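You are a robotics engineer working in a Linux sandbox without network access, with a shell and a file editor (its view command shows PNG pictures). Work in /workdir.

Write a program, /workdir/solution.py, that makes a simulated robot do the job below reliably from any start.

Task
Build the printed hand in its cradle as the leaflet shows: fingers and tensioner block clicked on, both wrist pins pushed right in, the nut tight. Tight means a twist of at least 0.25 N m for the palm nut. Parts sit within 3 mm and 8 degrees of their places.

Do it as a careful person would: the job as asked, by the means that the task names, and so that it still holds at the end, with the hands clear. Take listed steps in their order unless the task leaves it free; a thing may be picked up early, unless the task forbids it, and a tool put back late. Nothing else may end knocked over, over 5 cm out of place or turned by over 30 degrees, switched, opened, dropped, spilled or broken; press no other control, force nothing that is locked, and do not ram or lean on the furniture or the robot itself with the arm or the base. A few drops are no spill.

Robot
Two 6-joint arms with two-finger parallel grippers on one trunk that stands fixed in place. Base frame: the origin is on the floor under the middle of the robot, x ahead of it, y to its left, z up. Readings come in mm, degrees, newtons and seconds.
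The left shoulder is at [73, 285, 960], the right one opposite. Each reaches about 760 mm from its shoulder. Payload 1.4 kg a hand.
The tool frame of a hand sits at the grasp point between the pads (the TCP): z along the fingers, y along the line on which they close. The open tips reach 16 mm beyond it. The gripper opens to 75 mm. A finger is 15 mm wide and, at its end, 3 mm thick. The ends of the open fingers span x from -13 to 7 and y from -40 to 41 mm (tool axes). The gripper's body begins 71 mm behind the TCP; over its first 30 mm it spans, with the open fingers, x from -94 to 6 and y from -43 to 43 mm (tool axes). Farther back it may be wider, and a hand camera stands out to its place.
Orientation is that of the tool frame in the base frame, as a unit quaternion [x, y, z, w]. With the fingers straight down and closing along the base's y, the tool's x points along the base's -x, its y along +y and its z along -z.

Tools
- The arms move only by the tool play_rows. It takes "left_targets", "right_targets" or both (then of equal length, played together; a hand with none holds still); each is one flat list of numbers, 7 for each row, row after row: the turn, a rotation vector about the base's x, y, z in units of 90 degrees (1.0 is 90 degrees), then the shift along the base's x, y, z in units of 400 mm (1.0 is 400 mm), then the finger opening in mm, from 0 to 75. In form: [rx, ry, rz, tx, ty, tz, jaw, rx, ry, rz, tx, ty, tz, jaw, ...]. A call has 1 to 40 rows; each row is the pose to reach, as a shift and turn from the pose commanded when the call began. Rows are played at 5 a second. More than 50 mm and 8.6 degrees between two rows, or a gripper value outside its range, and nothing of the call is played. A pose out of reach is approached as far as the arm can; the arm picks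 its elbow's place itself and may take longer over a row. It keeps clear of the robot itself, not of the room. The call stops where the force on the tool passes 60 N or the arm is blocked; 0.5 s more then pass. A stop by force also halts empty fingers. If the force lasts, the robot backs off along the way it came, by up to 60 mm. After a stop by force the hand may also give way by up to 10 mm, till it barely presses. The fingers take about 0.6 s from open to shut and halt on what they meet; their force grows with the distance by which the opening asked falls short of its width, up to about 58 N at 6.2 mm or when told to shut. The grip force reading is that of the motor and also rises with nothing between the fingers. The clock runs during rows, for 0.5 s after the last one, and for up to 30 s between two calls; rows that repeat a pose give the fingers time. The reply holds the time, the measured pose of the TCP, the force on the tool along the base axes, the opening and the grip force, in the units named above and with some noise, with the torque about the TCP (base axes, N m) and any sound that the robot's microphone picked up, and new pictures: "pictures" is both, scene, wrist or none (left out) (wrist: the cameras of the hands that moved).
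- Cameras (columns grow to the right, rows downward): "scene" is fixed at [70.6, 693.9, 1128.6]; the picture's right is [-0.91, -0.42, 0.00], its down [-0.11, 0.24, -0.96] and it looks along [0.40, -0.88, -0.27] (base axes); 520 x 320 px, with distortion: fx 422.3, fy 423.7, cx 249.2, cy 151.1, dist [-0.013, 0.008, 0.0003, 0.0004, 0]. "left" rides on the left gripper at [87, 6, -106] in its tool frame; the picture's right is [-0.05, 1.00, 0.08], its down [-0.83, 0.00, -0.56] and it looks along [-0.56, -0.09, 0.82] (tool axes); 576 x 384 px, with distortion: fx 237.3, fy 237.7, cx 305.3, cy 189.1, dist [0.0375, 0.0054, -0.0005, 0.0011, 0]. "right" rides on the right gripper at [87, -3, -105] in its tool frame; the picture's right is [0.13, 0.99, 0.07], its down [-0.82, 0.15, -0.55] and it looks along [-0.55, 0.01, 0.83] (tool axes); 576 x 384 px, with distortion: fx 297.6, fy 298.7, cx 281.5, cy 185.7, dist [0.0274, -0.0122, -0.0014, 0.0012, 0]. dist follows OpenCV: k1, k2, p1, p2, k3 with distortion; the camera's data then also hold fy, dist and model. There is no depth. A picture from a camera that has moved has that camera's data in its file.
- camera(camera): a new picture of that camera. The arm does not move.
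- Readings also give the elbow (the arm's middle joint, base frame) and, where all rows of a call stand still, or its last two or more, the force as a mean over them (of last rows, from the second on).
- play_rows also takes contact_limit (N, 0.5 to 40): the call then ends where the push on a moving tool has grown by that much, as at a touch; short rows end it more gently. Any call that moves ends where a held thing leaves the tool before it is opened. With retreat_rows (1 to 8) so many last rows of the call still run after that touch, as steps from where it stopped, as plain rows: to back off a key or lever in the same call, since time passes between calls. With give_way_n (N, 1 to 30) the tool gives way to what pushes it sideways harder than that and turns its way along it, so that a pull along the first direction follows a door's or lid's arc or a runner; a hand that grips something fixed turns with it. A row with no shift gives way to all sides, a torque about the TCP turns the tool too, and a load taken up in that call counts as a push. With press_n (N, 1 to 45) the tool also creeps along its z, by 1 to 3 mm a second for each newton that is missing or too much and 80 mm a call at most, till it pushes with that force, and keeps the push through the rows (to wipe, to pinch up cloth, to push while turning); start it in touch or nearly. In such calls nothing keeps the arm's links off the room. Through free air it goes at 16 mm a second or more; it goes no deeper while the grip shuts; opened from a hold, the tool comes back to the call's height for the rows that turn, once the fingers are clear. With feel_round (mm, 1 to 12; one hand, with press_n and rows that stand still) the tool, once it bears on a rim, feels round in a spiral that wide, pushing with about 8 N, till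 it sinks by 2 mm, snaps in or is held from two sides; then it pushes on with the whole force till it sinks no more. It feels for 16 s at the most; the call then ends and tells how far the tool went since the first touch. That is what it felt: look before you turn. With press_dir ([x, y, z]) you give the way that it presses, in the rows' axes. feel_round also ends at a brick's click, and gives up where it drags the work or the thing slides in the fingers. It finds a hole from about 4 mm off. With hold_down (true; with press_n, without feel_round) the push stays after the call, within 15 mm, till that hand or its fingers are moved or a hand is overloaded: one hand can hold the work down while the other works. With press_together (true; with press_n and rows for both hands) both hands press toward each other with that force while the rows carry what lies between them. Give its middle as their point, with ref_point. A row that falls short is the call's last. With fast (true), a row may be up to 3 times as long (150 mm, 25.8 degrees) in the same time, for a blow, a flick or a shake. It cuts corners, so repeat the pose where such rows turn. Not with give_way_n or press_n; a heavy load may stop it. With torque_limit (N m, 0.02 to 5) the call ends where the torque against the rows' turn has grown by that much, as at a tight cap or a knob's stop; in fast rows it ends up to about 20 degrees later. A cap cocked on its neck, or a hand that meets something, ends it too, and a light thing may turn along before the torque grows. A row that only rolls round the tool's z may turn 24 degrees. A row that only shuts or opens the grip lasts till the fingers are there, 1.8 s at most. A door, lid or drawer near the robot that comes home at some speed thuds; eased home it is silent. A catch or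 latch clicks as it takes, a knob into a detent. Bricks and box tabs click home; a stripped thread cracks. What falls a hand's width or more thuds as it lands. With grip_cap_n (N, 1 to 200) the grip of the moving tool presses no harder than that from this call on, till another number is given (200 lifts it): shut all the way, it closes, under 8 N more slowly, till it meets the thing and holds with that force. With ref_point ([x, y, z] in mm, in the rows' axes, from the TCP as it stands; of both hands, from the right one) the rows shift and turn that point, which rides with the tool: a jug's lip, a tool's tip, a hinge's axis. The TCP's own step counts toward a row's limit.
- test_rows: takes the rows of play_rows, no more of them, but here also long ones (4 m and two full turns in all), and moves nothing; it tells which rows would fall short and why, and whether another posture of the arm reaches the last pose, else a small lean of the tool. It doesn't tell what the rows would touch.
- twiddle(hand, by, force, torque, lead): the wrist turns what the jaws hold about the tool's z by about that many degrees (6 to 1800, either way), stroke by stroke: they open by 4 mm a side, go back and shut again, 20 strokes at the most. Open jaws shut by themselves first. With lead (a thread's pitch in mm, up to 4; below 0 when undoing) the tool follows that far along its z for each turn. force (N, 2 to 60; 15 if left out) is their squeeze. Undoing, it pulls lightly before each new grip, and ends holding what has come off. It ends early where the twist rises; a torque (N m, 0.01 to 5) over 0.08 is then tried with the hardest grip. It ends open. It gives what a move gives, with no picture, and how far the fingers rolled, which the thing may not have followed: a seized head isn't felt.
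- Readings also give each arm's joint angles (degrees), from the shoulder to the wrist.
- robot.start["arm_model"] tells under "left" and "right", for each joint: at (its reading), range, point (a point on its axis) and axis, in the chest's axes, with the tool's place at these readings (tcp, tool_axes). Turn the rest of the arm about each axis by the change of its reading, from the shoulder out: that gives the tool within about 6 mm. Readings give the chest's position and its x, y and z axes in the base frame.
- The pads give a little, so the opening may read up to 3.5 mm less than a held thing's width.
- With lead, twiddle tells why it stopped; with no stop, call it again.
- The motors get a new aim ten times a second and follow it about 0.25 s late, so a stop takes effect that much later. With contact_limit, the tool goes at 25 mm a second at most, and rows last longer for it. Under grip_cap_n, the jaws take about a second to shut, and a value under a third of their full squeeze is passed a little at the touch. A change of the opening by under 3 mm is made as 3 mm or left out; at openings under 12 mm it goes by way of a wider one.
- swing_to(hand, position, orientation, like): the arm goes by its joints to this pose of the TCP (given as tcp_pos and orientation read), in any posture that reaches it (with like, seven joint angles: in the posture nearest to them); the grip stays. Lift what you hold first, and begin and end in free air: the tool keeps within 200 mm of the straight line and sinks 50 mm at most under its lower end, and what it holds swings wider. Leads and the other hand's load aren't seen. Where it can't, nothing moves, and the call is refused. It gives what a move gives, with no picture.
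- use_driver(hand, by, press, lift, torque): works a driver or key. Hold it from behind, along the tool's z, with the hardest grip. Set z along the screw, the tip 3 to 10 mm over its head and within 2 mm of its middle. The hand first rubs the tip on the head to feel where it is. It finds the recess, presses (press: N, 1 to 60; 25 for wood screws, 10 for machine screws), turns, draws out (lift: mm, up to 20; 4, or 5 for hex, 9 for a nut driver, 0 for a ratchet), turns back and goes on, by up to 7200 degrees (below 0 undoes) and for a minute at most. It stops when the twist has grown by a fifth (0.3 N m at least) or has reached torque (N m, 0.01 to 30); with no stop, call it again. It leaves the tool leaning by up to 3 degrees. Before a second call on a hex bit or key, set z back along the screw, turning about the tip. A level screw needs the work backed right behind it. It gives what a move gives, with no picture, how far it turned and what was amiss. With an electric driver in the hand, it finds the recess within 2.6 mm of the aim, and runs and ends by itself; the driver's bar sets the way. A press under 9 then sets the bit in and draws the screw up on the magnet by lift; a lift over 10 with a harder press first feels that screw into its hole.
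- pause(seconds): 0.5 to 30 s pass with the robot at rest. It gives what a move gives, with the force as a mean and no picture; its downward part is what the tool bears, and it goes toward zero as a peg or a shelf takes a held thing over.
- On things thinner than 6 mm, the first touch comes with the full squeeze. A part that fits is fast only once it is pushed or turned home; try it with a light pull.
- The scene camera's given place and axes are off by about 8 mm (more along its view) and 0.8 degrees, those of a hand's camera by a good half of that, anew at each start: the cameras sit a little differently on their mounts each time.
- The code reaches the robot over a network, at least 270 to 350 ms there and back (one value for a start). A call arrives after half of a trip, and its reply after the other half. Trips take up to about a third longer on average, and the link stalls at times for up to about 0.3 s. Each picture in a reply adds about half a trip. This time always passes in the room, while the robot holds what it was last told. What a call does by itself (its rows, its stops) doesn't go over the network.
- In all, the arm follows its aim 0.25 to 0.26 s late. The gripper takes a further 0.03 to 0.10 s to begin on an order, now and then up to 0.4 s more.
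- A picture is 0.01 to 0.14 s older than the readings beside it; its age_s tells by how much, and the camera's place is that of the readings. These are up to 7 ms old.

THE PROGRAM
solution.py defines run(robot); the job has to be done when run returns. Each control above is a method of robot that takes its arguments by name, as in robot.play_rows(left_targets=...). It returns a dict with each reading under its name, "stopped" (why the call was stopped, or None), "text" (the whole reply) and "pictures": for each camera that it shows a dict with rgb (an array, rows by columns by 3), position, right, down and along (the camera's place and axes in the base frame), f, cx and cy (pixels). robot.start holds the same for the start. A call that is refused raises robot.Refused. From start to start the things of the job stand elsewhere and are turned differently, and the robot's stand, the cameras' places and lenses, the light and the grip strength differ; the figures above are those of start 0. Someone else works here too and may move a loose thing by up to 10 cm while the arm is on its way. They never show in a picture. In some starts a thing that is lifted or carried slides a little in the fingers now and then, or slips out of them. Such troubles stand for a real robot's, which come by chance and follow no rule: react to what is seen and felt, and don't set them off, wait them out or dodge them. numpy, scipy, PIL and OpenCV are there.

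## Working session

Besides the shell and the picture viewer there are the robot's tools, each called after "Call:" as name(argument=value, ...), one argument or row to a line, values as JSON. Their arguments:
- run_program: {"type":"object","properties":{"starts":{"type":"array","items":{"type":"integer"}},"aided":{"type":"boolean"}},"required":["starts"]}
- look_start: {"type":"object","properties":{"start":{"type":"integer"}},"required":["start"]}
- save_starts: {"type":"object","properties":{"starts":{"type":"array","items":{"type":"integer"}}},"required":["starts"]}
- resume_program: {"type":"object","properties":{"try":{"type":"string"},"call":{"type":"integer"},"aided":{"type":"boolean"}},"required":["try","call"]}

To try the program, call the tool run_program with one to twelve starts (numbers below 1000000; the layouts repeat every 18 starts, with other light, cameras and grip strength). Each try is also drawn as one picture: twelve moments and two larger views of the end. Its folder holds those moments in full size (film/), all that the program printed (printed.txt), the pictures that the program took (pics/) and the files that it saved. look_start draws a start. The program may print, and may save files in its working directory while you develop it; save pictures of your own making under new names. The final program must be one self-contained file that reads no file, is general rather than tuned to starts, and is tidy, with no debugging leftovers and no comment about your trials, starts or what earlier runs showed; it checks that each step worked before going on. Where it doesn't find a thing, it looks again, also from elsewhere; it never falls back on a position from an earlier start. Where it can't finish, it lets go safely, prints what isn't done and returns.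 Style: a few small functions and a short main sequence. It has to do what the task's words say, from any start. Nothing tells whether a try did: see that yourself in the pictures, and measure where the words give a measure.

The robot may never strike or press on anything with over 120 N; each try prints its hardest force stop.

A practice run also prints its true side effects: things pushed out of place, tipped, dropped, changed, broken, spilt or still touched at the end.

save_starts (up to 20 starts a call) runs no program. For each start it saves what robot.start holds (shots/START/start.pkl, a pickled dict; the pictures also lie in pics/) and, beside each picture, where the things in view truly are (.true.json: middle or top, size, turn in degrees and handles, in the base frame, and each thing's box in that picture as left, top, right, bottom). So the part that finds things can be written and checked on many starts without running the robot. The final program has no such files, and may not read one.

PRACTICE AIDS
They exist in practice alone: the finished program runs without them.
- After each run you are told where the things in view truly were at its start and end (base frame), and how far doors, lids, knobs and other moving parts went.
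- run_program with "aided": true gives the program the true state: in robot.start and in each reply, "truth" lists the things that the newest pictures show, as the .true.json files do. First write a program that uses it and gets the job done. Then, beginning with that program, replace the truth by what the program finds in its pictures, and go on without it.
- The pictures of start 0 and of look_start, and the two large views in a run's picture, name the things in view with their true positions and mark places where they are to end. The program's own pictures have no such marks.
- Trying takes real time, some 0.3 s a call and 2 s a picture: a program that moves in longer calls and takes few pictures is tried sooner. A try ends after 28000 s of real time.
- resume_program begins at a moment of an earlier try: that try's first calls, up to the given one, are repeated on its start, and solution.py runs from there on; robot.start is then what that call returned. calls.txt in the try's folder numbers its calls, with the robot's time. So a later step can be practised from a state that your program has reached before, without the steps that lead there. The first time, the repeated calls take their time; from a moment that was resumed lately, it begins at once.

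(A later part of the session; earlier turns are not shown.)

Call:
run_program(
  starts=[38,39,48,36,37,41,43,44,46,47],
  aided=true,
)

```text
start 38: the program ran to its end; ended at 158 s after 68 calls; force stops 0; side effects: hand palm is still touched; picture: runs/029_start38/film.png
truly, at the start (base frame, mm): printed palm middle [276.0, -181.0, 764.0], turned 53.0 degrees; tendon bar middle [360.0, -467.0, 754.0], turned 103.0 degrees; palm cover middle [352.0, 9.0, 752.0], turned -101.0 degrees; forearm cuff middle [461.0, -93.0, 771.0], turned 14.0 degrees; wrist pin middle [439.0, -226.0, 755.0], turned -110.0 degrees; wrist pin middle [318.0, -537.0, 755.0], turned 60.0 degrees; thumb link middle [240.0, 29.0, 756.0], turned -161.0 degrees; thumb tip middle [197.0, -332.0, 756.0], turned -137.0 degrees; finger link middle [386.0, 136.0, 756.0], turned 36.0 degrees; finger tip middle [191.0, -545.0, 756.0], turned 128.0 degrees; finger link middle [248.0, -474.0, 756.0], turned -65.0 degrees; finger tip middle [370.0, -559.0, 756.0], turned 174.0 degrees; finger link middle [436.0, -482.0, 756.0], turned -3.0 degrees; finger tip middle [519.0, 59.0, 756.0], turned 50.0 degrees; finger link middle [412.0, -720.0, 756.0], turned 127.0 degrees; finger tip middle [257.0, -583.0, 756.0], turned 23.0 degrees
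truly, at the end (base frame, mm): printed palm middle [366.0, -342.0, 792.0], turned -94.0 degrees; tendon bar middle [360.0, -467.0, 754.0], turned 103.0 degrees; palm cover middle [352.0, 9.0, 752.0], turned -101.0 degrees; forearm cuff middle [461.0, -93.0, 771.0], turned 14.0 degrees; wrist pin middle [439.0, -226.0, 755.0], turned -110.0 degrees; wrist pin middle [318.0, -537.0, 755.0], turned 60.0 degrees; thumb link middle [240.0, 29.0, 756.0], turned -161.0 degrees; thumb tip middle [197.0, -332.0, 756.0], turned -137.0 degrees; finger link middle [386.0, 136.0, 756.0], turned 36.0 degrees; finger tip middle [191.0, -545.0, 756.0], turned 128.0 degrees; finger link middle [248.0, -474.0, 756.0], turned -65.0 degrees; finger tip middle [370.0, -559.0, 756.0], turned 174.0 degrees; finger link middle [436.0, -482.0, 756.0], turned -3.0 degrees; finger link middle [412.0, -720.0, 756.0], turned 127.0 degrees; finger tip middle [257.0, -583.0, 756.0], turned 23.0 degrees; palm nut middle [388.0, -93.0, 753.0], turned 116.0 degrees

start 39: the program ran to its end; ended at 172 s after 79 calls; force stops 0; side effects: hand palm is still touched; picture: runs/029_start39/film.png
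truly, at the start (base frame, mm): printed palm middle [234.0, -111.0, 749.0], turned -73.0 degrees; tendon bar middle [183.0, -349.0, 739.0], turned 5.0 degrees; palm cover middle [486.0, -71.0, 737.0], turned 0.0 degrees; forearm cuff middle [633.0, 8.0, 756.0], turned -120.0 degrees; wrist pin middle [226.0, 6.0, 740.0], turned 144.0 degrees; wrist pin middle [253.0, -571.0, 740.0], turned 69.0 degrees; thumb link middle [311.0, -198.0, 741.0], turned -160.0 degrees; thumb tip middle [282.0, -850.0, 741.0], turned -128.0 degrees; finger link middle [477.0, -619.0, 741.0], turned -165.0 degrees; finger tip middle [401.0, -579.0, 741.0], turned -160.0 degrees; finger link middle [442.0, -117.0, 741.0], turned -128.0 degrees; finger tip middle [140.0, -631.0, 741.0], turned -23.0 degrees; finger link middle [418.0, 48.0, 741.0], turned -34.0 degrees; finger tip middle [175.0, -756.0, 741.0], turned -79.0 degrees; finger link middle [292.0, 128.0, 741.0], turned -77.0 degrees; finger tip middle [535.0, -262.0, 741.0], turned 23.0 degrees
truly, at the end (base frame, mm): printed palm middle [368.0, -343.0, 777.0], turned -94.0 degrees; tendon bar middle [183.0, -349.0, 739.0], turned 5.0 degrees; palm cover middle [486.0, -71.0, 737.0], turned 0.0 degrees; forearm cuff middle [633.0, 8.0, 756.0], turned -120.0 degrees; wrist pin middle [253.0, -571.0, 740.0], turned 69.0 degrees; thumb link middle [311.0, -198.0, 741.0], turned -160.0 degrees; thumb tip middle [282.0, -850.0, 741.0], turned -128.0 degrees; finger link middle [477.0, -619.0, 741.0], turned -165.0 degrees; finger tip middle [401.0, -579.0, 741.0], turned -160.0 degrees; finger link middle [442.0, -117.0, 741.0], turned -128.0 degrees; finger tip middle [140.0, -631.0, 741.0], turned -23.0 degrees; finger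 link middle [418.0, 48.0, 741.0], turned -34.0 degrees; finger tip middle [175.0, -756.0, 741.0], turned -79.0 degrees; finger link middle [292.0, 128.0, 741.0], turned -77.0 degrees; finger tip middle [535.0, -262.0, 741.0], turned 23.0 degrees; palm nut middle [282.0, -488.0, 738.0], turned 96.0 degrees

start 48: the program ran to its end; ended at 218 s after 108 calls; force stops 0; side effects: hand palm is still touched; picture: runs/029_start48/film.png
truly, at the start (base frame, mm): printed palm middle [616.0, 276.0, 762.0], turned 114.0 degrees; tendon bar middle [269.0, 106.0, 750.0], turned -91.0 degrees; palm cover middle [659.0, 153.0, 748.0], turned 32.0 degrees; forearm cuff middle [473.0, 92.0, 769.0], turned 77.0 degrees; wrist pin middle [338.0, 149.0, 751.0], turned 139.0 degrees; wrist pin middle [485.0, 292.0, 751.0], turned -105.0 degrees; thumb link middle [337.0, -488.0, 752.0], turned 167.0 degrees; thumb tip middle [453.0, -242.0, 752.0], turned 168.0 degrees; finger link middle [428.0, -438.0, 752.0], turned 111.0 degrees; finger tip middle [279.0, -208.0, 752.0], turned -170.0 degrees; finger link middle [285.0, -7.0, 752.0], turned -5.0 degrees; finger tip middle [298.0, -285.0, 752.0], turned 139.0 degrees; finger link middle [535.0, -326.0, 752.0], turned 146.0 degrees; finger tip middle [404.0, -504.0, 752.0], turned 14.0 degrees; finger link middle [395.0, -406.0, 752.0], turned -64.0 degrees; finger tip middle [478.0, -413.0, 752.0], turned -143.0 degrees
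truly, at the end (base frame, mm): printed palm middle [486.0, -101.0, 790.0], turned -84.0 degrees; tendon bar middle [269.0, 106.0, 750.0], turned -91.0 degrees; palm cover middle [659.0, 153.0, 748.0], turned 32.0 degrees; forearm cuff middle [473.0, 92.0, 769.0], turned 77.0 degrees; wrist pin middle [338.0, 149.0, 751.0], turned 139.0 degrees; wrist pin middle [485.0, 292.0, 751.0], turned -105.0 degrees; thumb link middle [337.0, -488.0, 752.0], turned 167.0 degrees; thumb tip middle [453.0, -242.0, 752.0], turned 168.0 degrees; finger link middle [428.0, -438.0, 752.0], turned 111.0 degrees; finger tip middle [279.0, -208.0, 752.0], turned -170.0 degrees; finger link middle [285.0, -7.0, 752.0], turned -5.0 degrees; finger tip middle [298.0, -285.0, 752.0], turned 139.0 degrees; finger link middle [535.0, -326.0, 752.0], turned 146.0 degrees; finger tip middle [404.0, -504.0, 752.0], turned 14.0 degrees; finger link middle [395.0, -406.0, 752.0], turned -64.0 degrees; finger tip middle [478.0, -413.0, 752.0], turned -143.0 degrees

start 36: the program ran to its end; ended at 154 s after 72 calls; force stops 0; side effects: hand palm is still touched; picture: runs/029_start36/film.png
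truly, at the start (base frame, mm): printed palm middle [301.0, -70.0, 761.0], turned -76.0 degrees; tendon bar middle [381.0, -658.0, 750.0], turned -165.0 degrees; palm cover middle [454.0, -21.0, 747.0], turned -97.0 degrees; forearm cuff middle [618.0, 162.0, 769.0], turned -154.0 degrees; wrist pin middle [435.0, -423.0, 751.0], turned 164.0 degrees; wrist pin middle [496.0, -397.0, 751.0], turned -48.0 degrees; thumb link middle [323.0, 97.0, 751.0], turned 57.0 degrees; finger link middle [539.0, -462.0, 751.0], turned -23.0 degrees; finger tip middle [487.0, 114.0, 751.0], turned 56.0 degrees; finger link middle [416.0, -121.0, 751.0], turned 94.0 degrees; finger tip middle [477.0, -737.0, 751.0], turned -156.0 degrees; finger link middle [306.0, -442.0, 751.0], turned 136.0 degrees; finger tip middle [282.0, -330.0, 751.0], turned 168.0 degrees; finger link middle [616.0, -106.0, 751.0], turned 17.0 degrees; finger tip middle [565.0, 11.0, 751.0], turned -27.0 degrees; palm nut middle [594.0, -624.0, 749.0], turned -132.0 degrees
truly, at the end (base frame, mm): printed palm middle [486.0, -255.0, 792.0], turned -83.0 degrees; tendon bar middle [381.0, -658.0, 750.0], turned -165.0 degrees; palm cover middle [454.0, -21.0, 747.0], turned -97.0 degrees; forearm cuff middle [618.0, 162.0, 769.0], turned -154.0 degrees; wrist pin middle [435.0, -423.0, 751.0], turned 164.0 degrees; wrist pin middle [496.0, -397.0, 751.0], turned -48.0 degrees; thumb link middle [323.0, 97.0, 751.0], turned 57.0 degrees; finger link middle [539.0, -462.0, 751.0], turned -23.0 degrees; finger tip middle [487.0, 114.0, 751.0], turned 56.0 degrees; finger link middle [416.0, -121.0, 751.0], turned 94.0 degrees; finger tip middle [477.0, -737.0, 751.0], turned -156.0 degrees; finger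 link middle [306.0, -442.0, 751.0], turned 136.0 degrees; finger tip middle [282.0, -330.0, 751.0], turned 168.0 degrees; finger link middle [616.0, -106.0, 751.0], turned 17.0 degrees; finger tip middle [565.0, 11.0, 751.0], turned -27.0 degrees; palm nut middle [594.0, -624.0, 749.0], turned -132.0 degrees

start 37: the program ran to its end; ended at 204 s after 91 calls; force stops 0; side effects: hand palm is still touched; picture: runs/029_start37/film.png
truly, at the start (base frame, mm): printed palm middle [526.0, 55.0, 759.0], turned 24.0 degrees; tendon bar middle [325.0, -771.0, 749.0], turned -58.0 degrees; palm cover middle [404.0, -52.0, 746.0], turned 110.0 degrees; forearm cuff middle [261.0, -108.0, 766.0], turned -160.0 degrees; wrist pin middle [498.0, -200.0, 750.0], turned -92.0 degrees; wrist pin middle [574.0, -555.0, 750.0], turned -153.0 degrees; thumb link middle [294.0, -557.0, 750.0], turned 59.0 degrees; thumb tip middle [419.0, -398.0, 750.0], turned -61.0 degrees; finger link middle [490.0, -539.0, 750.0], turned -102.0 degrees; finger tip middle [334.0, -511.0, 750.0], turned 101.0 degrees; finger link middle [531.0, -105.0, 750.0], turned 21.0 degrees; finger tip middle [271.0, 54.0, 750.0], turned 104.0 degrees; finger link middle [571.0, -446.0, 750.0], turned 23.0 degrees; finger tip middle [223.0, -268.0, 750.0], turned 76.0 degrees; finger link middle [238.0, -629.0, 750.0], turned -89.0 degrees; finger tip middle [309.0, 128.0, 750.0], turned 14.0 degrees
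truly, at the end (base frame, mm): printed palm middle [398.0, -273.0, 787.0], turned -83.0 degrees; tendon bar middle [325.0, -771.0, 749.0], turned -58.0 degrees; palm cover middle [404.0, -52.0, 746.0], turned 110.0 degrees; forearm cuff middle [261.0, -108.0, 766.0], turned -160.0 degrees; wrist pin middle [498.0, -200.0, 750.0], turned -92.0 degrees; wrist pin middle [574.0, -555.0, 750.0], turned -153.0 degrees; thumb link middle [294.0, -557.0, 750.0], turned 59.0 degrees; thumb tip middle [419.0, -398.0, 750.0], turned -61.0 degrees; finger link middle [490.0, -539.0, 750.0], turned -102.0 degrees; finger tip middle [334.0, -511.0, 750.0], turned 101.0 degrees; finger link middle [531.0, -105.0, 750.0], turned 21.0 degrees; finger tip middle [271.0, 54.0, 750.0], turned 104.0 degrees; finger link middle [571.0, -446.0, 750.0], turned 23.0 degrees; finger tip middle [223.0, -268.0, 750.0], turned 76.0 degrees; finger link middle [238.0, -629.0, 750.0], turned -89.0 degrees; finger tip middle [309.0, 128.0, 750.0], turned 14.0 degrees

start 41: the program ran to its end; ended at 123 s after 56 calls; force stops 0; side effects: hand palm is still touched; picture: runs/029_start41/film.png
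truly, at the start (base frame, mm): printed palm middle [264.0, -137.0, 751.0], turned -92.0 degrees; tendon bar middle [339.0, -494.0, 739.0], turned 175.0 degrees; palm cover middle [428.0, -119.0, 737.0], turned 84.0 degrees; forearm cuff middle [656.0, 8.0, 758.0], turned -113.0 degrees; wrist pin middle [495.0, -90.0, 740.0], turned -69.0 degrees; wrist pin middle [367.0, 53.0, 740.0], turned 79.0 degrees; thumb link middle [590.0, -632.0, 741.0], turned -103.0 degrees; thumb tip middle [266.0, -369.0, 741.0], turned 63.0 degrees; finger link middle [403.0, -684.0, 741.0], turned -57.0 degrees; finger tip middle [273.0, -20.0, 741.0], turned 61.0 degrees; finger link middle [409.0, -472.0, 741.0], turned -10.0 degrees; finger tip middle [472.0, -561.0, 741.0], turned 153.0 degrees; finger link middle [292.0, -641.0, 741.0], turned 149.0 degrees; finger tip middle [372.0, -547.0, 741.0], turned 17.0 degrees; finger link middle [496.0, -438.0, 741.0], turned 30.0 degrees; finger tip middle [421.0, 152.0, 741.0], turned 150.0 degrees
truly, at the end (base frame, mm): printed palm middle [448.0, -311.0, 778.0], turned -87.0 degrees; tendon bar middle [339.0, -494.0, 739.0], turned 175.0 degrees; palm cover middle [428.0, -119.0, 737.0], turned 84.0 degrees; forearm cuff middle [656.0, 8.0, 758.0], turned -113.0 degrees; wrist pin middle [495.0, -90.0, 740.0], turned -69.0 degrees; thumb link middle [590.0, -632.0, 741.0], turned -103.0 degrees; thumb tip middle [266.0, -369.0, 741.0], turned 63.0 degrees; finger link middle [403.0, -684.0, 741.0], turned -57.0 degrees; finger tip middle [273.0, -20.0, 741.0], turned 61.0 degrees; finger link middle [409.0, -472.0, 741.0], turned -10.0 degrees; finger tip middle [472.0, -561.0, 741.0], turned 153.0 degrees; finger link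 middle [292.0, -641.0, 741.0], turned 149.0 degrees; finger tip middle [372.0, -547.0, 741.0], turned 17.0 degrees; finger link middle [496.0, -438.0, 741.0], turned 30.0 degrees; finger tip middle [421.0, 152.0, 741.0], turned 150.0 degrees; tensioner block middle [284.0, -526.0, 740.0], turned 118.0 degrees

start 43: the program ran to its end; ended at 132 s after 62 calls; force stops 0; side effects: hand palm is still touched; picture: runs/029_start43/film.png
truly, at the start (base frame, mm): printed palm middle [414.0, 459.0, 764.0], turned 179.0 degrees; tendon bar middle [352.0, 36.0, 752.0], turned 95.0 degrees; palm cover middle [496.0, 575.0, 750.0], turned -6.0 degrees; forearm cuff middle [567.0, 650.0, 772.0], turned 78.0 degrees; wrist pin middle [443.0, 107.0, 753.0], turned 125.0 degrees; wrist pin middle [270.0, -13.0, 753.0], turned -49.0 degrees; thumb link middle [596.0, 154.0, 754.0], turned -89.0 degrees; thumb tip middle [391.0, 548.0, 754.0], turned 59.0 degrees; finger link middle [311.0, 553.0, 754.0], turned -124.0 degrees; finger tip middle [580.0, 84.0, 754.0], turned 154.0 degrees; finger link middle [289.0, -132.0, 754.0], turned -167.0 degrees; finger tip middle [294.0, 84.0, 754.0], turned 28.0 degrees; finger link middle [626.0, 247.0, 754.0], turned 33.0 degrees; finger tip middle [615.0, -30.0, 754.0], turned 42.0 degrees; finger link middle [270.0, 354.0, 754.0], turned 12.0 degrees; finger tip middle [636.0, 367.0, 754.0], turned -144.0 degrees
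truly, at the end (base frame, mm): printed palm middle [462.0, 247.0, 794.0], turned -94.0 degrees; tendon bar middle [352.0, 36.0, 752.0], turned 95.0 degrees; palm cover middle [496.0, 575.0, 750.0], turned -6.0 degrees; forearm cuff middle [567.0, 650.0, 772.0], turned 78.0 degrees; wrist pin middle [443.0, 107.0, 753.0], turned 125.0 degrees; wrist pin middle [270.0, -13.0, 753.0], turned -49.0 degrees; thumb link middle [596.0, 154.0, 754.0], turned -89.0 degrees; thumb tip middle [391.0, 548.0, 754.0], turned 59.0 degrees; finger link middle [311.0, 553.0, 754.0], turned -124.0 degrees; finger tip middle [580.0, 84.0, 754.0], turned 154.0 degrees; finger link middle [289.0, -132.0, 754.0], turned -167.0 degrees; finger tip middle [294.0, 84.0, 754.0], turned 28.0 degrees; finger link middle [626.0, 247.0, 754.0], turned 33.0 degrees; finger tip middle [615.0, -30.0, 754.0], turned 42.0 degrees; finger link middle [270.0, 354.0, 754.0], turned 12.0 degrees; finger tip middle [636.0, 367.0, 754.0], turned -144.0 degrees

start 44: the program ran to its end; ended at 167 s after 78 calls; force stops 0; side effects: hand palm is still touched; picture: runs/029_start44/film.png
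truly, at the start (base frame, mm): printed palm middle [286.0, -71.0, 753.0], turned 80.0 degrees; tendon bar middle [366.0, -699.0, 743.0], turned -103.0 degrees; palm cover middle [426.0, -38.0, 740.0], turned -14.0 degrees; forearm cuff middle [590.0, 30.0, 761.0], turned -74.0 degrees; wrist pin middle [584.0, -200.0, 744.0], turned -94.0 degrees; wrist pin middle [479.0, -466.0, 744.0], turned -106.0 degrees; thumb link middle [411.0, -510.0, 744.0], turned 25.0 degrees; thumb tip middle [488.0, -382.0, 744.0], turned 47.0 degrees; finger link middle [561.0, -342.0, 744.0], turned 110.0 degrees; finger tip middle [400.0, 63.0, 744.0], turned 80.0 degrees; finger link middle [531.0, -699.0, 744.0], turned 115.0 degrees; finger tip middle [582.0, 133.0, 744.0], turned 129.0 degrees; finger link middle [382.0, 145.0, 744.0], turned 9.0 degrees; finger tip middle [288.0, 100.0, 744.0], turned -117.0 degrees; finger link middle [230.0, -307.0, 744.0], turned 175.0 degrees; finger tip middle [239.0, -751.0, 744.0], turned -29.0 degrees
truly, at the end (base frame, mm): printed palm middle [414.0, -269.0, 782.0], turned -87.0 degrees; tendon bar middle [366.0, -699.0, 743.0], turned -103.0 degrees; palm cover middle [426.0, -38.0, 740.0], turned -14.0 degrees; forearm cuff middle [590.0, 30.0, 761.0], turned -74.0 degrees; wrist pin middle [584.0, -200.0, 744.0], turned -94.0 degrees; wrist pin middle [479.0, -466.0, 744.0], turned -106.0 degrees; thumb link middle [411.0, -510.0, 744.0], turned 25.0 degrees; thumb tip middle [488.0, -382.0, 744.0], turned 47.0 degrees; finger link middle [561.0, -342.0, 744.0], turned 110.0 degrees; finger tip middle [400.0, 63.0, 744.0], turned 80.0 degrees; finger link middle [531.0, -699.0, 744.0], turned 115.0 degrees; finger tip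 middle [288.0, 100.0, 744.0], turned -117.0 degrees; finger link middle [230.0, -307.0, 744.0], turned 175.0 degrees; finger tip middle [239.0, -751.0, 744.0], turned -29.0 degrees; palm nut middle [299.0, -558.0, 742.0], turned -5.0 degrees; tensioner block middle [418.0, -644.0, 744.0], turned 163.0 degrees

start 46: the program ran to its end; ended at 207 s after 93 calls; force stops 0; side effects: hand palm is still touched; picture: runs/029_start46/film.png
truly, at the start (base frame, mm): printed palm middle [605.0, -47.0, 762.0], turned -68.0 degrees; tendon bar middle [449.0, -140.0, 750.0], turned 168.0 degrees; palm cover middle [477.0, -20.0, 748.0], turned -9.0 degrees; forearm cuff middle [294.0, -138.0, 770.0], turned -167.0 degrees; wrist pin middle [500.0, 141.0, 751.0], turned -151.0 degrees; wrist pin middle [499.0, -465.0, 751.0], turned -78.0 degrees; thumb link middle [604.0, -208.0, 752.0], turned -29.0 degrees; thumb tip middle [370.0, -629.0, 752.0], turned -7.0 degrees; finger link middle [491.0, -591.0, 752.0], turned 25.0 degrees; finger tip middle [381.0, -460.0, 752.0], turned 132.0 degrees; finger link middle [328.0, -531.0, 752.0], turned -73.0 degrees; finger tip middle [433.0, -693.0, 752.0], turned 72.0 degrees; finger link middle [305.0, -673.0, 752.0], turned 62.0 degrees; finger tip middle [336.0, -23.0, 752.0], turned 113.0 degrees; finger link middle [256.0, -367.0, 752.0], turned -160.0 degrees; finger tip middle [266.0, 20.0, 752.0], turned -61.0 degrees
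truly, at the end (base frame, mm): printed palm middle [464.0, -298.0, 793.0], turned -83.0 degrees; tendon bar middle [449.0, -140.0, 750.0], turned 168.0 degrees; palm cover middle [477.0, -20.0, 748.0], turned -9.0 degrees; forearm cuff middle [294.0, -138.0, 770.0], turned -167.0 degrees; wrist pin middle [499.0, -465.0, 751.0], turned -78.0 degrees; thumb link middle [604.0, -208.0, 752.0], turned -29.0 degrees; thumb tip middle [370.0, -629.0, 752.0], turned -7.0 degrees; finger link middle [491.0, -591.0, 752.0], turned 25.0 degrees; finger tip middle [381.0, -460.0, 752.0], turned 132.0 degrees; finger link middle [328.0, -531.0, 752.0], turned -73.0 degrees; finger tip middle [433.0, -693.0, 752.0], turned 72.0 degrees; finger link middle [305.0, -673.0, 752.0], turned 62.0 degrees; finger link middle [256.0, -367.0, 752.0], turned -160.0 degrees; finger tip middle [266.0, 20.0, 752.0], turned -61.0 degrees; palm nut middle [342.0, -437.0, 749.0], turned -33.0 degrees; tensioner block middle [523.0, -514.0, 751.0], turned -43.0 degrees

start 47: the program ran to its end; ended at 133 s after 63 calls; force stops 0; side effects: hand palm is still touched; picture: runs/029_start47/film.png
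truly, at the start (base frame, mm): printed palm middle [455.0, 415.0, 753.0], turned -83.0 degrees; tendon bar middle [308.0, -347.0, 743.0], turned 175.0 degrees; palm cover middle [646.0, 356.0, 740.0], turned 1.0 degrees; forearm cuff middle [615.0, 526.0, 761.0], turned -130.0 degrees; wrist pin middle [587.0, 41.0, 744.0], turned 164.0 degrees; wrist pin middle [460.0, -7.0, 744.0], turned -176.0 degrees; thumb link middle [452.0, -184.0, 744.0], turned 127.0 degrees; thumb tip middle [692.0, 251.0, 744.0], turned 155.0 degrees; finger link middle [462.0, 300.0, 744.0], turned 54.0 degrees; finger tip middle [549.0, -33.0, 744.0], turned -177.0 degrees; finger link middle [318.0, -200.0, 744.0], turned 51.0 degrees; finger tip middle [530.0, -150.0, 744.0], turned -62.0 degrees; finger link middle [460.0, -257.0, 744.0], turned 50.0 degrees; finger tip middle [380.0, 40.0, 744.0], turned 25.0 degrees; finger link middle [516.0, 560.0, 744.0], turned -19.0 degrees; finger tip middle [549.0, 384.0, 744.0], turned -22.0 degrees
truly, at the end (base frame, mm): printed palm middle [527.0, 156.0, 783.0], turned -97.0 degrees; tendon bar middle [308.0, -347.0, 743.0], turned 175.0 degrees; palm cover middle [646.0, 356.0, 740.0], turned 1.0 degrees; wrist pin middle [587.0, 41.0, 744.0], turned 164.0 degrees; wrist pin middle [460.0, -7.0, 744.0], turned -176.0 degrees; thumb tip middle [692.0, 251.0, 744.0], turned 155.0 degrees; finger link middle [462.0, 300.0, 744.0], turned 54.0 degrees; finger tip middle [549.0, -33.0, 744.0], turned -177.0 degrees; finger tip middle [530.0, -150.0, 744.0], turned -62.0 degrees; finger tip middle [380.0, 40.0, 744.0], turned 25.0 degrees; finger tip middle [549.0, 384.0, 744.0], turned -22.0 degrees; leaflet middle [821.0, 134.0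, 876.0], turned -91.0 degrees
```

```bash
cd /workdir && ls runs | tail -12 && tail -25 runs/029_start38/log.txt | cut -c1-200 && cat src/70_task.py
```

```text
028_start75
028_start84
029_start36
029_start37
029_start38
029_start39
029_start41
029_start43
029_start44
029_start46
029_start47
029_start48
                ~~~~^^^^^^
  File "solution.py", line 1795, in add
    self.mount(part)
    ~~~~~~~~~~^^^^^^
  File "solution.py", line 1862, in g
    out = f(*a, **k); after(out, *a); return out
  File "solution.py", line 1610, in mount
    self.insert(part)
    ~~~~~~~~~~~^^^^^^
  File "solution.py", line 1599, in insert
    off, way = self.lower(part, nudge), unit(entry)
               ~~~~~~~~~~^^^^^^^^^^^^^
  File "solution.py", line 1862, in g
    out = f(*a, **k); after(out, *a); return out
  File "solution.py", line 1590, in lower
    steer = (self.true_place(part) - self.seat(part))[:3, 3] * ('pin' in part.name)  # from the cuff's hole to the palm's
             ~~~~~~~~~~~~~~~^^^^^^
  File "solution.py", line 1674, in true_place
    return self.seat(part.base) @ self.world.rescaled(part.places[0])
           ~~~~~~~~~^^^^^^^^^^^
  File "solution.py", line 1474, in seat
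    return min((part.base.pose() @ self.world.rescaled(place) for place in part.places),
                                                                           ^^^^^^^^^^^
AttributeError: 'Thing' object has no attribute 'places'
ENOUGH Error
# ---------------------------------------------------------------- the job

# Where the fingers go for pictures of the table: bearing, distance and height from an arm's foot, roll and lean.
FIRST_LOOK = [(bearing, 390, -25, -90, 0) for bearing in (70, 45, 20, -5, -30)] + [
    (-45, 360, 0, 0, 15), (-20, 280, 0, 0, 0), (10, 380, 0, 0, 20), (60, 300, 0, 0, 2)]
SECOND_LOOK = [(60, 440, -60, 0, 15), (40, 560, -60, 0, 30), (10, 500, -60, -45, 15), (-10, 500, -60, 0, 30),
               (-30, 380, -60, -45, 15), (0, 260, -60, -45, 0), (30, 380, -60, 90, 0), (60, 500, -60, 90, 15)]
NUDGES = [(0, 0, 0), (0, 0, 0), (0.3, 0.8, 0.6), (0.3, -0.8, -0.6), (1.2, 0, -0.8), (-1, 0, 0.8)]
RIGHT_IN = 1.6  # how far a wrist pin may stand out
SNUG, TIGHT = 0.33, 0.45  # N m as read, with the joints' friction; the nut has to withstand the one thrice or the other once


class Builder:
    def __init__(self, robot):
        self.cradle = Thing('cradle', 'grey', cradle_solids(), 2.5)
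        self.parts = kit(self.cradle)
        self.held, self.grasp, self.sounds = None, None, set()
        self.world = World([self.cradle, *self.parts])
        self.arms = [Arm(robot, side, self.world.estimate, self.sounds) for side in ('left', 'right')]
        for self.arm in self.arms:
            self.arm.find_camera(robot.start['pictures'][self.arm.side])

    def use(self, arm):
        """Hands the work to an arm; the other one makes way."""
        if arm is not self.arm:
            self.arm.park()
            self.arm = arm
            arm.steady()

    # Looking

    def survey(self, arm, stations):
        """Pictures of an arm's side of the table."""
        self.use(arm)
        views, sign, arm.jaw = [], np.sign(arm.foot.base[1, 3]), 75
        for bearing, distance, height, roll, lean in stations:
            T = at(yaw=sign * bearing) @ pose((0, 180 - lean, 0), (distance, 0, height)) @ at(yaw=-sign * roll)
            arm.travel(arm.real(inverse(T)))
            views.append(arm.photograph())
        return views

    def nearest_arms(self, spot):
        return sorted(self.arms, key=lambda arm: norm(arm.foot.base[:3, 3] - spot))

    def circle_round(self, spot):
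        """Pictures of a spot from three sides."""
        arm = self.nearest_arms(spot)[0]
        x, y, _ = (spot - arm.foot.base[:3, 3]) * np.sign(arm.foot.base[:3, 3])
        bearing, distance = np.degrees(np.arctan2(y, x)), np.clip(np.hypot(x, y), 240, 520)
        return self.survey(arm, [(bearing, distance, -60, roll, (distance - 220) / 10) for roll in (-70, 0, 70)])

    def take_stock(self):
        """Finds the cradle, the leaflet behind it, and the parts."""
        world = self.world
        views = [view for arm in self.arms for view in self.survey(arm, FIRST_LOOK)]
        world.calibrate(views, [part for part in self.parts if part.colour in FINGERS or part.name == 'cuff'])
        if not world.find_fixture(self.cradle, views, at(440, -50, world.level), (150, 450, 36)):
            raise Trouble('the cradle was not found')
        leaflet = Thing('leaflet', 'white', [(prism([(0, 0), (155, 277), (155, 0)], -218, 218, 1) / world.scale, 'own')], 6)
        world.find_fixture(leaflet, views, at(z=world.level - self.cradle.pose()[2, 3]) @ self.cradle.pose() @ at(230),
                           (64, 120, 12), False)
        world.things.append(leaflet)
        for part in self.parts:
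            part.frame = None
        plain_last = sorted(self.parts, key=lambda part: (part.least_score, 'orange' in part.name, 'tip' not in part.name))
        for part in [part for part in plain_last if not world.find(part, views, *self.work_area())]:
            if not self.look_closer(part, views):
                self.search(part, world.middle(self.cradle), [SECOND_LOOK])

    def work_area(self):
        return self.cradle.pose() @ at(85), (315, 660)

    def look_closer(self, part, views):
        """Goes to the clearest patches of a part's colour that no known thing accounts for. Tells whether it is there."""
        world = self.world
        spots = [spot for spot in world.spots(views, part, *self.work_area())[:20] if world.distances(spot[None]) > 10]
        return any(world.find(part, self.circle_round(spot), at(*spot), (80, 80)) for spot in spots[:2])

    def search(self, part, spot, rounds):
        """Looks for a part all over the table, beginning on the side of the given spot."""
        surveys = (self.survey(arm, stations) for arm in self.nearest_arms(spot) for stations in rounds)
        return any(self.world.find(part, views, *self.work_area()) or self.look_closer(part, views) for views in surveys)

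    def locate(self, part, spot):
        """Looks for a part round a spot, first in the latest picture, and failing that everywhere."""
        area = at(*spot), (130 + part.shape.radius,) * 2
        if not (self.world.find(part, [self.arm.view], *area) or self.world.find(part, self.circle_round(spot), *area)
                or self.search(part, spot, [SECOND_LOOK, FIRST_LOOK])):
            raise Trouble('it was not found')

    def look(self, skip=None):
        """Takes a picture and learns from the things in it that lie where they were."""
        world, view = self.world, self.arm.photograph()
        for thing in [self.cradle, *self.parts]:
            if thing.frame and thing is not skip:
                sighting = world.track(view, thing, 4 + 8 * view.stretch, 0.1 if thing.shape.radius > 60 else 0.4, FIRM)
                if sighting and sighting.edges > 0.3:
                    world.accept(sighting)
        world.estimate.solve()
        return view

    def doubt_hand(self, spread=IN_PLACE):
        """The parts that don't click have some play, so a touch may have moved them."""
        for part in self.parts:
            if part.mounted and not part.clicks:
                self.world.put(part, self.seat(part), part.base, spread)

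    def view_hand(self, T):
        self.arm.travel(T)
        self.doubt_hand()
        return self.look()

    def confirm(self, part):
        """Looks at a loose part from nearby. Tells whether it is seen to lie as was thought."""
        world, view = self.world, self.look(part)
        sighting = world.track(view, part, 7 + 5 * view.stretch, 0.2, FIRM)
        if not sighting or sighting.edges < 0.38 or sighting.colours < 0.1:
            return False
        highest = max(map(world.floor, moved(part.pose(), part.shape.skin[:20] * world.scale)))
        world.put(part, part.pose(), world.table, ON_CRADLE if part.touched and highest > world.level else ON_TABLE)
        world.accept(sighting)
        world.estimate.solve()
        return True

    def inspect_hold(self, part, anew=False):
        """Sees how the part sits in the fingers, and returns the tool's pose in the part's frame."""
        world, view = self.world, self.look(part)
        if self.arm.opening < self.grasp.width / 2:
            raise Trouble('it is not in the hand')
        sighting = world.track(view, part, 6, 0.1, FIRM)
        if sighting and sighting.edges > 0.3:
            slipped = not near(sighting.pose, world.seen_from(view, part.pose()), 6, 6)
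            if slipped or anew:
                world.put(part, part.pose(), Hand(self.arm), SLIPPED if slipped else GRIPPED, PAD)
            world.accept(sighting)
            world.estimate.solve()
        return inv(part.frame.local())

    def seat(self, part):
        """Where a part belongs, turned the way that is nearest to how it is now."""
        return min((part.base.pose() @ self.world.rescaled(place) for place in part.places),
                   key=lambda T: norm((T - part.pose())[:3, :3]))

    # Carrying

    def approach(self, part, grasp, sure):
        """Brings the open jaws round a part. Unless sure of its place, gives up if it is not seen there."""
        self.use(grasp.arm)
        arm, arm.jaw, T = grasp.arm, 75, tool_pose(grasp, part.pose())
        arm.travel(at(z=10) @ T @ at(*moved(inv(T), self.world.middle(part))[:2] - (8, 0), -55 - 0.4 * part.shape.radius))
        if not (self.confirm(part) or sure):
            return False
        arm.grip(grasp.opening)
        for _ in range(3):
            arm.settle(at(z=19) @ tool_pose(grasp, part.pose()), 4)
            before = inv(arm.tool()) @ part.pose()
            if not (self.confirm(part) or sure):
                return False
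            if near(before, inv(arm.tool()) @ part.pose(), 4, 10):
                break
        T, part.touched = tool_pose(grasp, part.pose()), True
        self.world.put(part, part.pose(), self.world.table, ON_TABLE)
        arm.settle(at(z=17) @ T, (2, 2, 5))
        arm.settle(T, 1.3)
        if (arm.tool() - T)[2, 3] > 4.5:
            raise Trouble('a finger came down on something')
        return True

    def seize(self, part, grasp):
        arm = self.arm
        held = inv(arm.tool()) @ part.pose() @ grasp.hold
        held = pose(twist(held)[:3] * Y, moved(held, PAD) * (1, 0, 1)) @ at(*-PAD) @ inv(grasp.hold)
        arm.grip(0)
        if abs(arm.opening + 1.5 - grasp.width) > 4:
            raise Trouble('the grip missed')
        self.held, self.grasp = part, grasp
        self.world.put(part, Hand(arm).pose() @ held, Hand(arm), GRIPPED, PAD)

    def lift(self, part):
        if near(self.arm.tool() @ part.frame.local(), self.seat(part), 14, 180):
            self.arm.glide(at(*part.base.pose()[:3, :3] @ part.entry) @ self.arm.tool())
        self.arm.rise(50)
        self.inspect_hold(part)

    def set_down(self, part, T):
        arm = self.arm
        arm.travel(at(z=50) @ T @ inv(part.frame.local()))
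        hold = self.inspect_hold(part, True)
        arm.glide(at(z=5) @ T @ hold)
        arm.press(T @ hold)
        self.world.put(part, self.world.lying(part, T, part.rests), self.world.table, ON_TABLE)
        self.let_go(self.grasp.width + 12)

    def drag(self, part, T):
        arm, start, shift = self.arm, self.arm.tool(), (T - part.pose())[:3, 3]
        for share in np.linspace(0, 1, int(norm(shift) / 15) + 2):
            arm.press(at(*share * shift) @ start, 4)
        arm.press(arm.tool())
        self.world.put(part, at(*(arm.tool() - start)[:2, 3]) @ part.pose(), self.world.table, ON_TABLE)
        arm.rise(50)

    def let_go(self, opening, height=50):
        self.grasp = None
        self.arm.grip(opening)
        self.arm.rise(height)

    def fetch(self, part):
        """Gets a part into a hand that can mount it, setting it down on the way where another grasp is needed."""
        world = self.world
        if not part.frame:
            self.locate(part, world.middle(self.cradle))
        sure = part.frame.parent is part.base
        for _ in range(8):
            (grasp, relay), spot = plan(world, self.arms, part, self.cradle), world.middle(part)
            if not self.approach(part, grasp, sure):
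                self.locate(part, spot)
                sure = norm(world.middle(part) - spot) < 5
                continue
            sure = False
            if not grasp.width:
                self.drag(part, relay)
                continue
            self.seize(part, grasp)
            self.lift(part)
            if relay is None:
                return
            self.set_down(part, relay)
        raise Trouble('it could not be taken')

    def recover(self, part):
        """After a mishap: lifts the hand clear, lays down what it still holds, and looks for the part afresh."""
        arm, world = self.arm, self.world
        if not self.grasp:
            arm.grip(arm.opening + 8)
        arm.rise(np.clip(world.level + 110 - arm.tool()[2, 3], 5, 60))
        if self.grasp and arm.opening > 2:
            self.grasp = self.grasp._replace(width=arm.opening)
            self.set_down(part, plan_rest(world, arm, part, self.cradle))
        self.grasp = None
        arm.grip(75)
        if part.frame and part.frame.parent is not part.base:
            if self.confirm(part) and near(part.pose(), self.seat(part), 3.5, 8):
                self.count_in(part)
            else:
                self.locate(part, world.middle(part))

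    # Joining

    def lower(self, part, nudge):
        """Lines a held part up with its place and brings it there. Returns how far off it comes to rest."""
        arm, way, start = self.arm, part.base.pose()[:3, :3] @ unit(part.entry), norm(part.entry) * self.world.scale + 3
        hold = at(*nudge) @ self.inspect_hold(part, True)
        arm.settle(at(*way * (start + 6)) @ self.seat(part) @ hold, 2)
        self.doubt_hand()
        hold = at(*nudge) @ self.inspect_hold(part)
        arm.settle(at(*way * start) @ self.seat(part) @ hold, 0.7 + 1.3 * abs(way))
        steer = (self.true_place(part) - self.seat(part))[:3, 3] * ('pin' in part.name)  # from the cuff's hole to the palm's
        arm.creep(at(*steer) @ self.seat(part) @ hold, way * start - steer)
        self.doubt_hand()
        self.inspect_hold(part)
        return (part.pose() - self.seat(part))[:3, 3]

    def insert(self, part):
        entry = part.base.pose()[:3, :3] @ part.entry
        for nudge in NUDGES:
            off, way = self.lower(part, nudge), unit(entry)
            if 'snap' in self.sounds or off @ way < (4.5 if part.clicks else 3.5) and norm(np.cross(off, way)) < 2.7:
                return
            self.arm.press(at(*entry + way * (5 - off @ way)) @ self.arm.tool())
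        raise Trouble('it did not go in')

    def mount(self, part):
        arm, world = self.arm, self.world
        poses = [part.base.pose() @ world.rescaled(at(*part.entry * 1.5) @ place) @ inv(part.frame.local()) for place in part.places]
        arm.travel(at(z=43) @ min(poses, key=lambda T: arm.strain(T) + abs(arm.joints(T)[5]) / 100))
        self.sounds.discard('snap')
        self.insert(part)
        arm.snap_in(range(12, part.clicks + 1, 10), [world.middle(part)])
        self.release(part)

    def count_in(self, part):
        part.mounted = True
        self.world.put(part, self.seat(part), part.base, IN_PLACE)

    def release(self, part):
        self.count_in(part)
        self.let_go(self.grasp.width + 6)
        self.arm.grip(75)
        self.doubt_hand()
        self.look()

    # Fastening

    def bridge(self, part):
        """Presses a part on with the fingertips. Tells whether it snapped."""
        before = self.seat(part)
        arm, T, opening, points = plan_bridge(self.world, self.arms, part, before, self.parts[0])
        self.use(arm)
        self.sounds.discard('snap')
        arm.grip(opening)
        self.view_hand(at(z=35) @ T)
        change = self.seat(part) @ inv(before)
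        arm.settle(at(z=8) @ change @ T, (1, 1, 3))
        arm.creep(change @ T, 7 * Z)
        arm.snap_in((25, 40, 52, 60) if len(points) > 1 else range(12, 63, 10), moved(change, points))
        arm.rise(40)
        return 'snap' in self.sounds

    def regrip(self, part):
        """Takes hold of a part where it sits on the hand."""
        options = [grasp for grasp in grasps(self.world, self.arms, part, part.pose()) if grasp.mounts]
        grasp, part.mounted = cheapest(feasible(self.world, part, part.pose(), options, 6, least_room=-3)), False
        self.approach(part, grasp, True)
        self.seize(part, grasp)

    def tug(self, part):
        """Lifts a part a little. Tells whether the hand comes along."""
        self.regrip(part)
        start, before = self.arm.tool(), self.seat(part)
        self.arm.settle(at(z=6.5) @ start, (4, 4, 1.2))
        self.doubt_hand(LIFTED)
        self.look(part)
        rise = (self.seat(part) - before)[2, 3]
        self.arm.press(start, 4)
        self.arm.press(self.arm.tool())
        self.release(part)
        return rise > 3 or 'snap' in self.sounds

    def click_home(self, part):
        """Tells whether a part could be made to hold. What has popped off meanwhile is pressed on again."""
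        snapped = 'snap' in self.sounds
        if 'pop' in self.sounds:
            self.sounds.clear()
            for other in self.parts:
                if other.colour in FINGERS and other.mounted and (snapped or other is not part):
                    self.bridge(other)
        return snapped or self.bridge(part) or self.bridge(part) or self.tug(part)

    def true_place(self, part):
        """Where a part of the cuff belongs when the cuff is in the middle of its play."""
        return self.seat(part.base) @ self.world.rescaled(part.places[0])

    def gauge(self, view, pin):
        """How far a wrist pin is seen to stand out; endlessly if it has fallen off."""
        world, outs, trials = self.world, np.arange(-2.5, 11, 0.25), []
        poses = self.true_place(pin) @ [pose(-np.interp(out, (2, 5), (5.5, 12)) * Y, -0.5 * Z) @ at(-out) for out in outs]
        for roll in range(0, 60, 15):
            seen = world.seen_from(view, poses @ pose(roll * X))
            trials.append(view.agreement(pin.shape, seen, world.open_edges(view, pin, seen[14])[0], 0.3))
        scores = np.max(trials, axis=0)
        world.put(pin, poses[scores.argmax()], pin.base, FIRM)
        pin.score = scores.max()
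        out = outs[scores.argmax()] if scores.max() > 0.19 else np.inf
        pin.done = out < RIGHT_IN
        return out

    def tap(self, part, face, climb):
        """Pushes a face of a part to its place with an opening finger, which moves more finely than the arm.

        The finger climbs as it goes, so that it doesn't wedge the part.
        """
        face = self.world.rescaled(face)
        _, arm, stance, *_ = plan_tap(self.world, self.arms, part, self.true_place(part), face @ pose(-climb * Y))
        self.use(arm)
        arm.jaw = 14
        self.view_hand(at(z=45) @ self.true_place(part) @ stance)
        arm.settle(at(z=17) @ self.true_place(part) @ stance, (3, 3, 5))
        arm.settle(self.true_place(part) @ stance, 2)
        self.look(part)
        for short in (10.8, 7.2, 3.6, 0):
            T = inv(self.true_place(part) @ face) @ arm.tool() @ at(*FINGERTIP * Z)
            arm.grip(2 * abs(T[0, 3] / T[0, 1]) - 7 - short)
        self.let_go(14)

    def push_in(self, pin, out, taps):
        """Taps a wrist pin in. One that proves to have fallen off or jammed is put in afresh."""
        if taps % 4 < (1 if out == np.inf else 3):
            return self.tap(pin, at(-12, 0, 1.5), 30)
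        pin.mounted = False
        if out == np.inf:
            self.locate(pin, self.world.middle(pin))
        self.add(pin)

    def drive_home(self, pins):
        """Whatever shifts the cuff works the wrist pins out, so they are put back till all are seen to be right in."""
        last, taps = None, 0
        for _ in range(24):
            arm, T = plan_overview(self.arms, self.parts[0])
            self.use(arm)
            arm.jaw = 75
            view = self.view_hand(T)
            outs = {pin: self.gauge(view, pin) for pin in pins}
            wanting = [pin for pin in pins if not pin.done and len(pin.mishaps) < 4]
            if not wanting:
                return
            pin = min(wanting, key=lambda pin: (outs[pin] == np.inf, -outs[pin]))
            last, taps = pin, taps + 1 if pin is last else 0
            try:
                self.push_in(pin, outs[pin], taps)
            except Trouble as trouble:
                self.note(pin, trouble)
                self.let_go(self.arm.opening + 8)

    def centre_cuff(self, block):
        """A cuff that is off along the hand skews the wrist pins. Tells whether it had to be pushed back."""
        off = (inv(self.seat(block.base)) @ block.base.pose())[0, 3]
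        if abs(off) > 0.7:
            self.tap(block, at(yaw=180 * (off > 0)) @ at(-19.7, 0, 13), 14)
        return abs(off) > 0.7

    def wind(self, centre, width):
        """One stroke on the nut, in short steps once it resists. Returns the most torque that it withstood."""
        arm, arm.jaw, poses = self.arm, width + 12, plan_stroke(self.arm, centre)
        arm.follow([arm.joints(at(z=16) @ poses[0])])
        arm.settle(at(z=13) @ poses[0], (1.5, 1.5, 4))
        arm.settle(poses[0], 1.2)
        arm.grip(0)
        torques, count = [0], 2
        while len(poses) and arm.opening > width - 5 and np.mean(torques[-2:]) < TIGHT:
            batch, poses = np.split(poses, [count])
            if arm.turn(batch, max(torques[-1] - 0.06, 0)) or not near(arm.tool(), batch[-1], 7, 20):
                break
            torques.append(arm.torque[2])
            count = 7 if torques[-1] < 0.14 else 2
        arm.press(arm.tool())
        self.let_go(width + 12, 16)
        return np.convolve(torques, (0.5, 0.5)).max()

    def screw(self, nut):
        """Runs the nut down its stud. Tells whether it got tight."""
        world, torques = self.world, []
        for _ in range(36):
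            torques.append(self.wind(self.seat(nut) @ at(z=7), 24.8 * world.scale))
            self.doubt_hand()
            world.put(nut, self.seat(nut), nut.base, (0.3, 0.3, 30, 0.3, 0.3, 3))
            self.look()
            nut.places = [at(2.2, 0, np.clip((inv(nut.base.pose()) @ nut.pose())[2, 3] / world.scale, 30, 38))]
            if torques[-1] >= TIGHT or sum(torque > SNUG for torque in torques) > 2:
                return True
        return False

    def fasten(self, part):
        """Makes a part fast where the leaflet asks for that."""
        if part.name == 'nut' and not self.screw(part):
            raise Trouble('it did not get tight')
        if part.clicks and not self.click_home(part):
            part.mounted = False
            raise Trouble('it did not click')

    def note(self, part, trouble):
        print(f'{part.name}: {trouble}')
        part.mishaps.append(self.arm.tool())

    def add(self, part):
        """Takes a part from wherever it lies and joins it to the hand, starting afresh after a mishap."""
        for attempt in range(5):
            try:
                if attempt:
                    self.recover(part)
                if not part.mounted:
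                    self.fetch(part)
                    self.mount(part)
                self.fasten(part)
                part.done = True
                return
            except Trouble as trouble:
                self.note(part, trouble)
        raise Trouble(f'the {part.name} could not be put on')

    def withdraw(self):
        """Lays down what is still held and takes both hands away from the work."""
        with contextlib.suppress(Trouble):
            if self.grasp:
                self.recover(self.held)
        for arm in self.arms:
            with contextlib.suppress(Trouble):
                arm.park()


def run(robot):
    builder = Builder(robot)
    *hand, first_pin, second_pin, block = builder.parts
    pins = [first_pin, second_pin]
    try:
        builder.take_stock()
        for part in hand + [first_pin]:
            builder.add(part)
        builder.drive_home([first_pin])
        for part in second_pin, block:
            builder.add(part)
            builder.drive_home(pins)
        for _ in range(3):
            if builder.centre_cuff(block):
                builder.drive_home(pins)
    except Trouble as trouble:
        print(f'Stopped: {trouble}.')
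    builder.withdraw()
    undone = [part.name for part in builder.parts if not part.done]
    print('Not done: ' + ', '.join(undone) if undone else 'The hand is built.')
```

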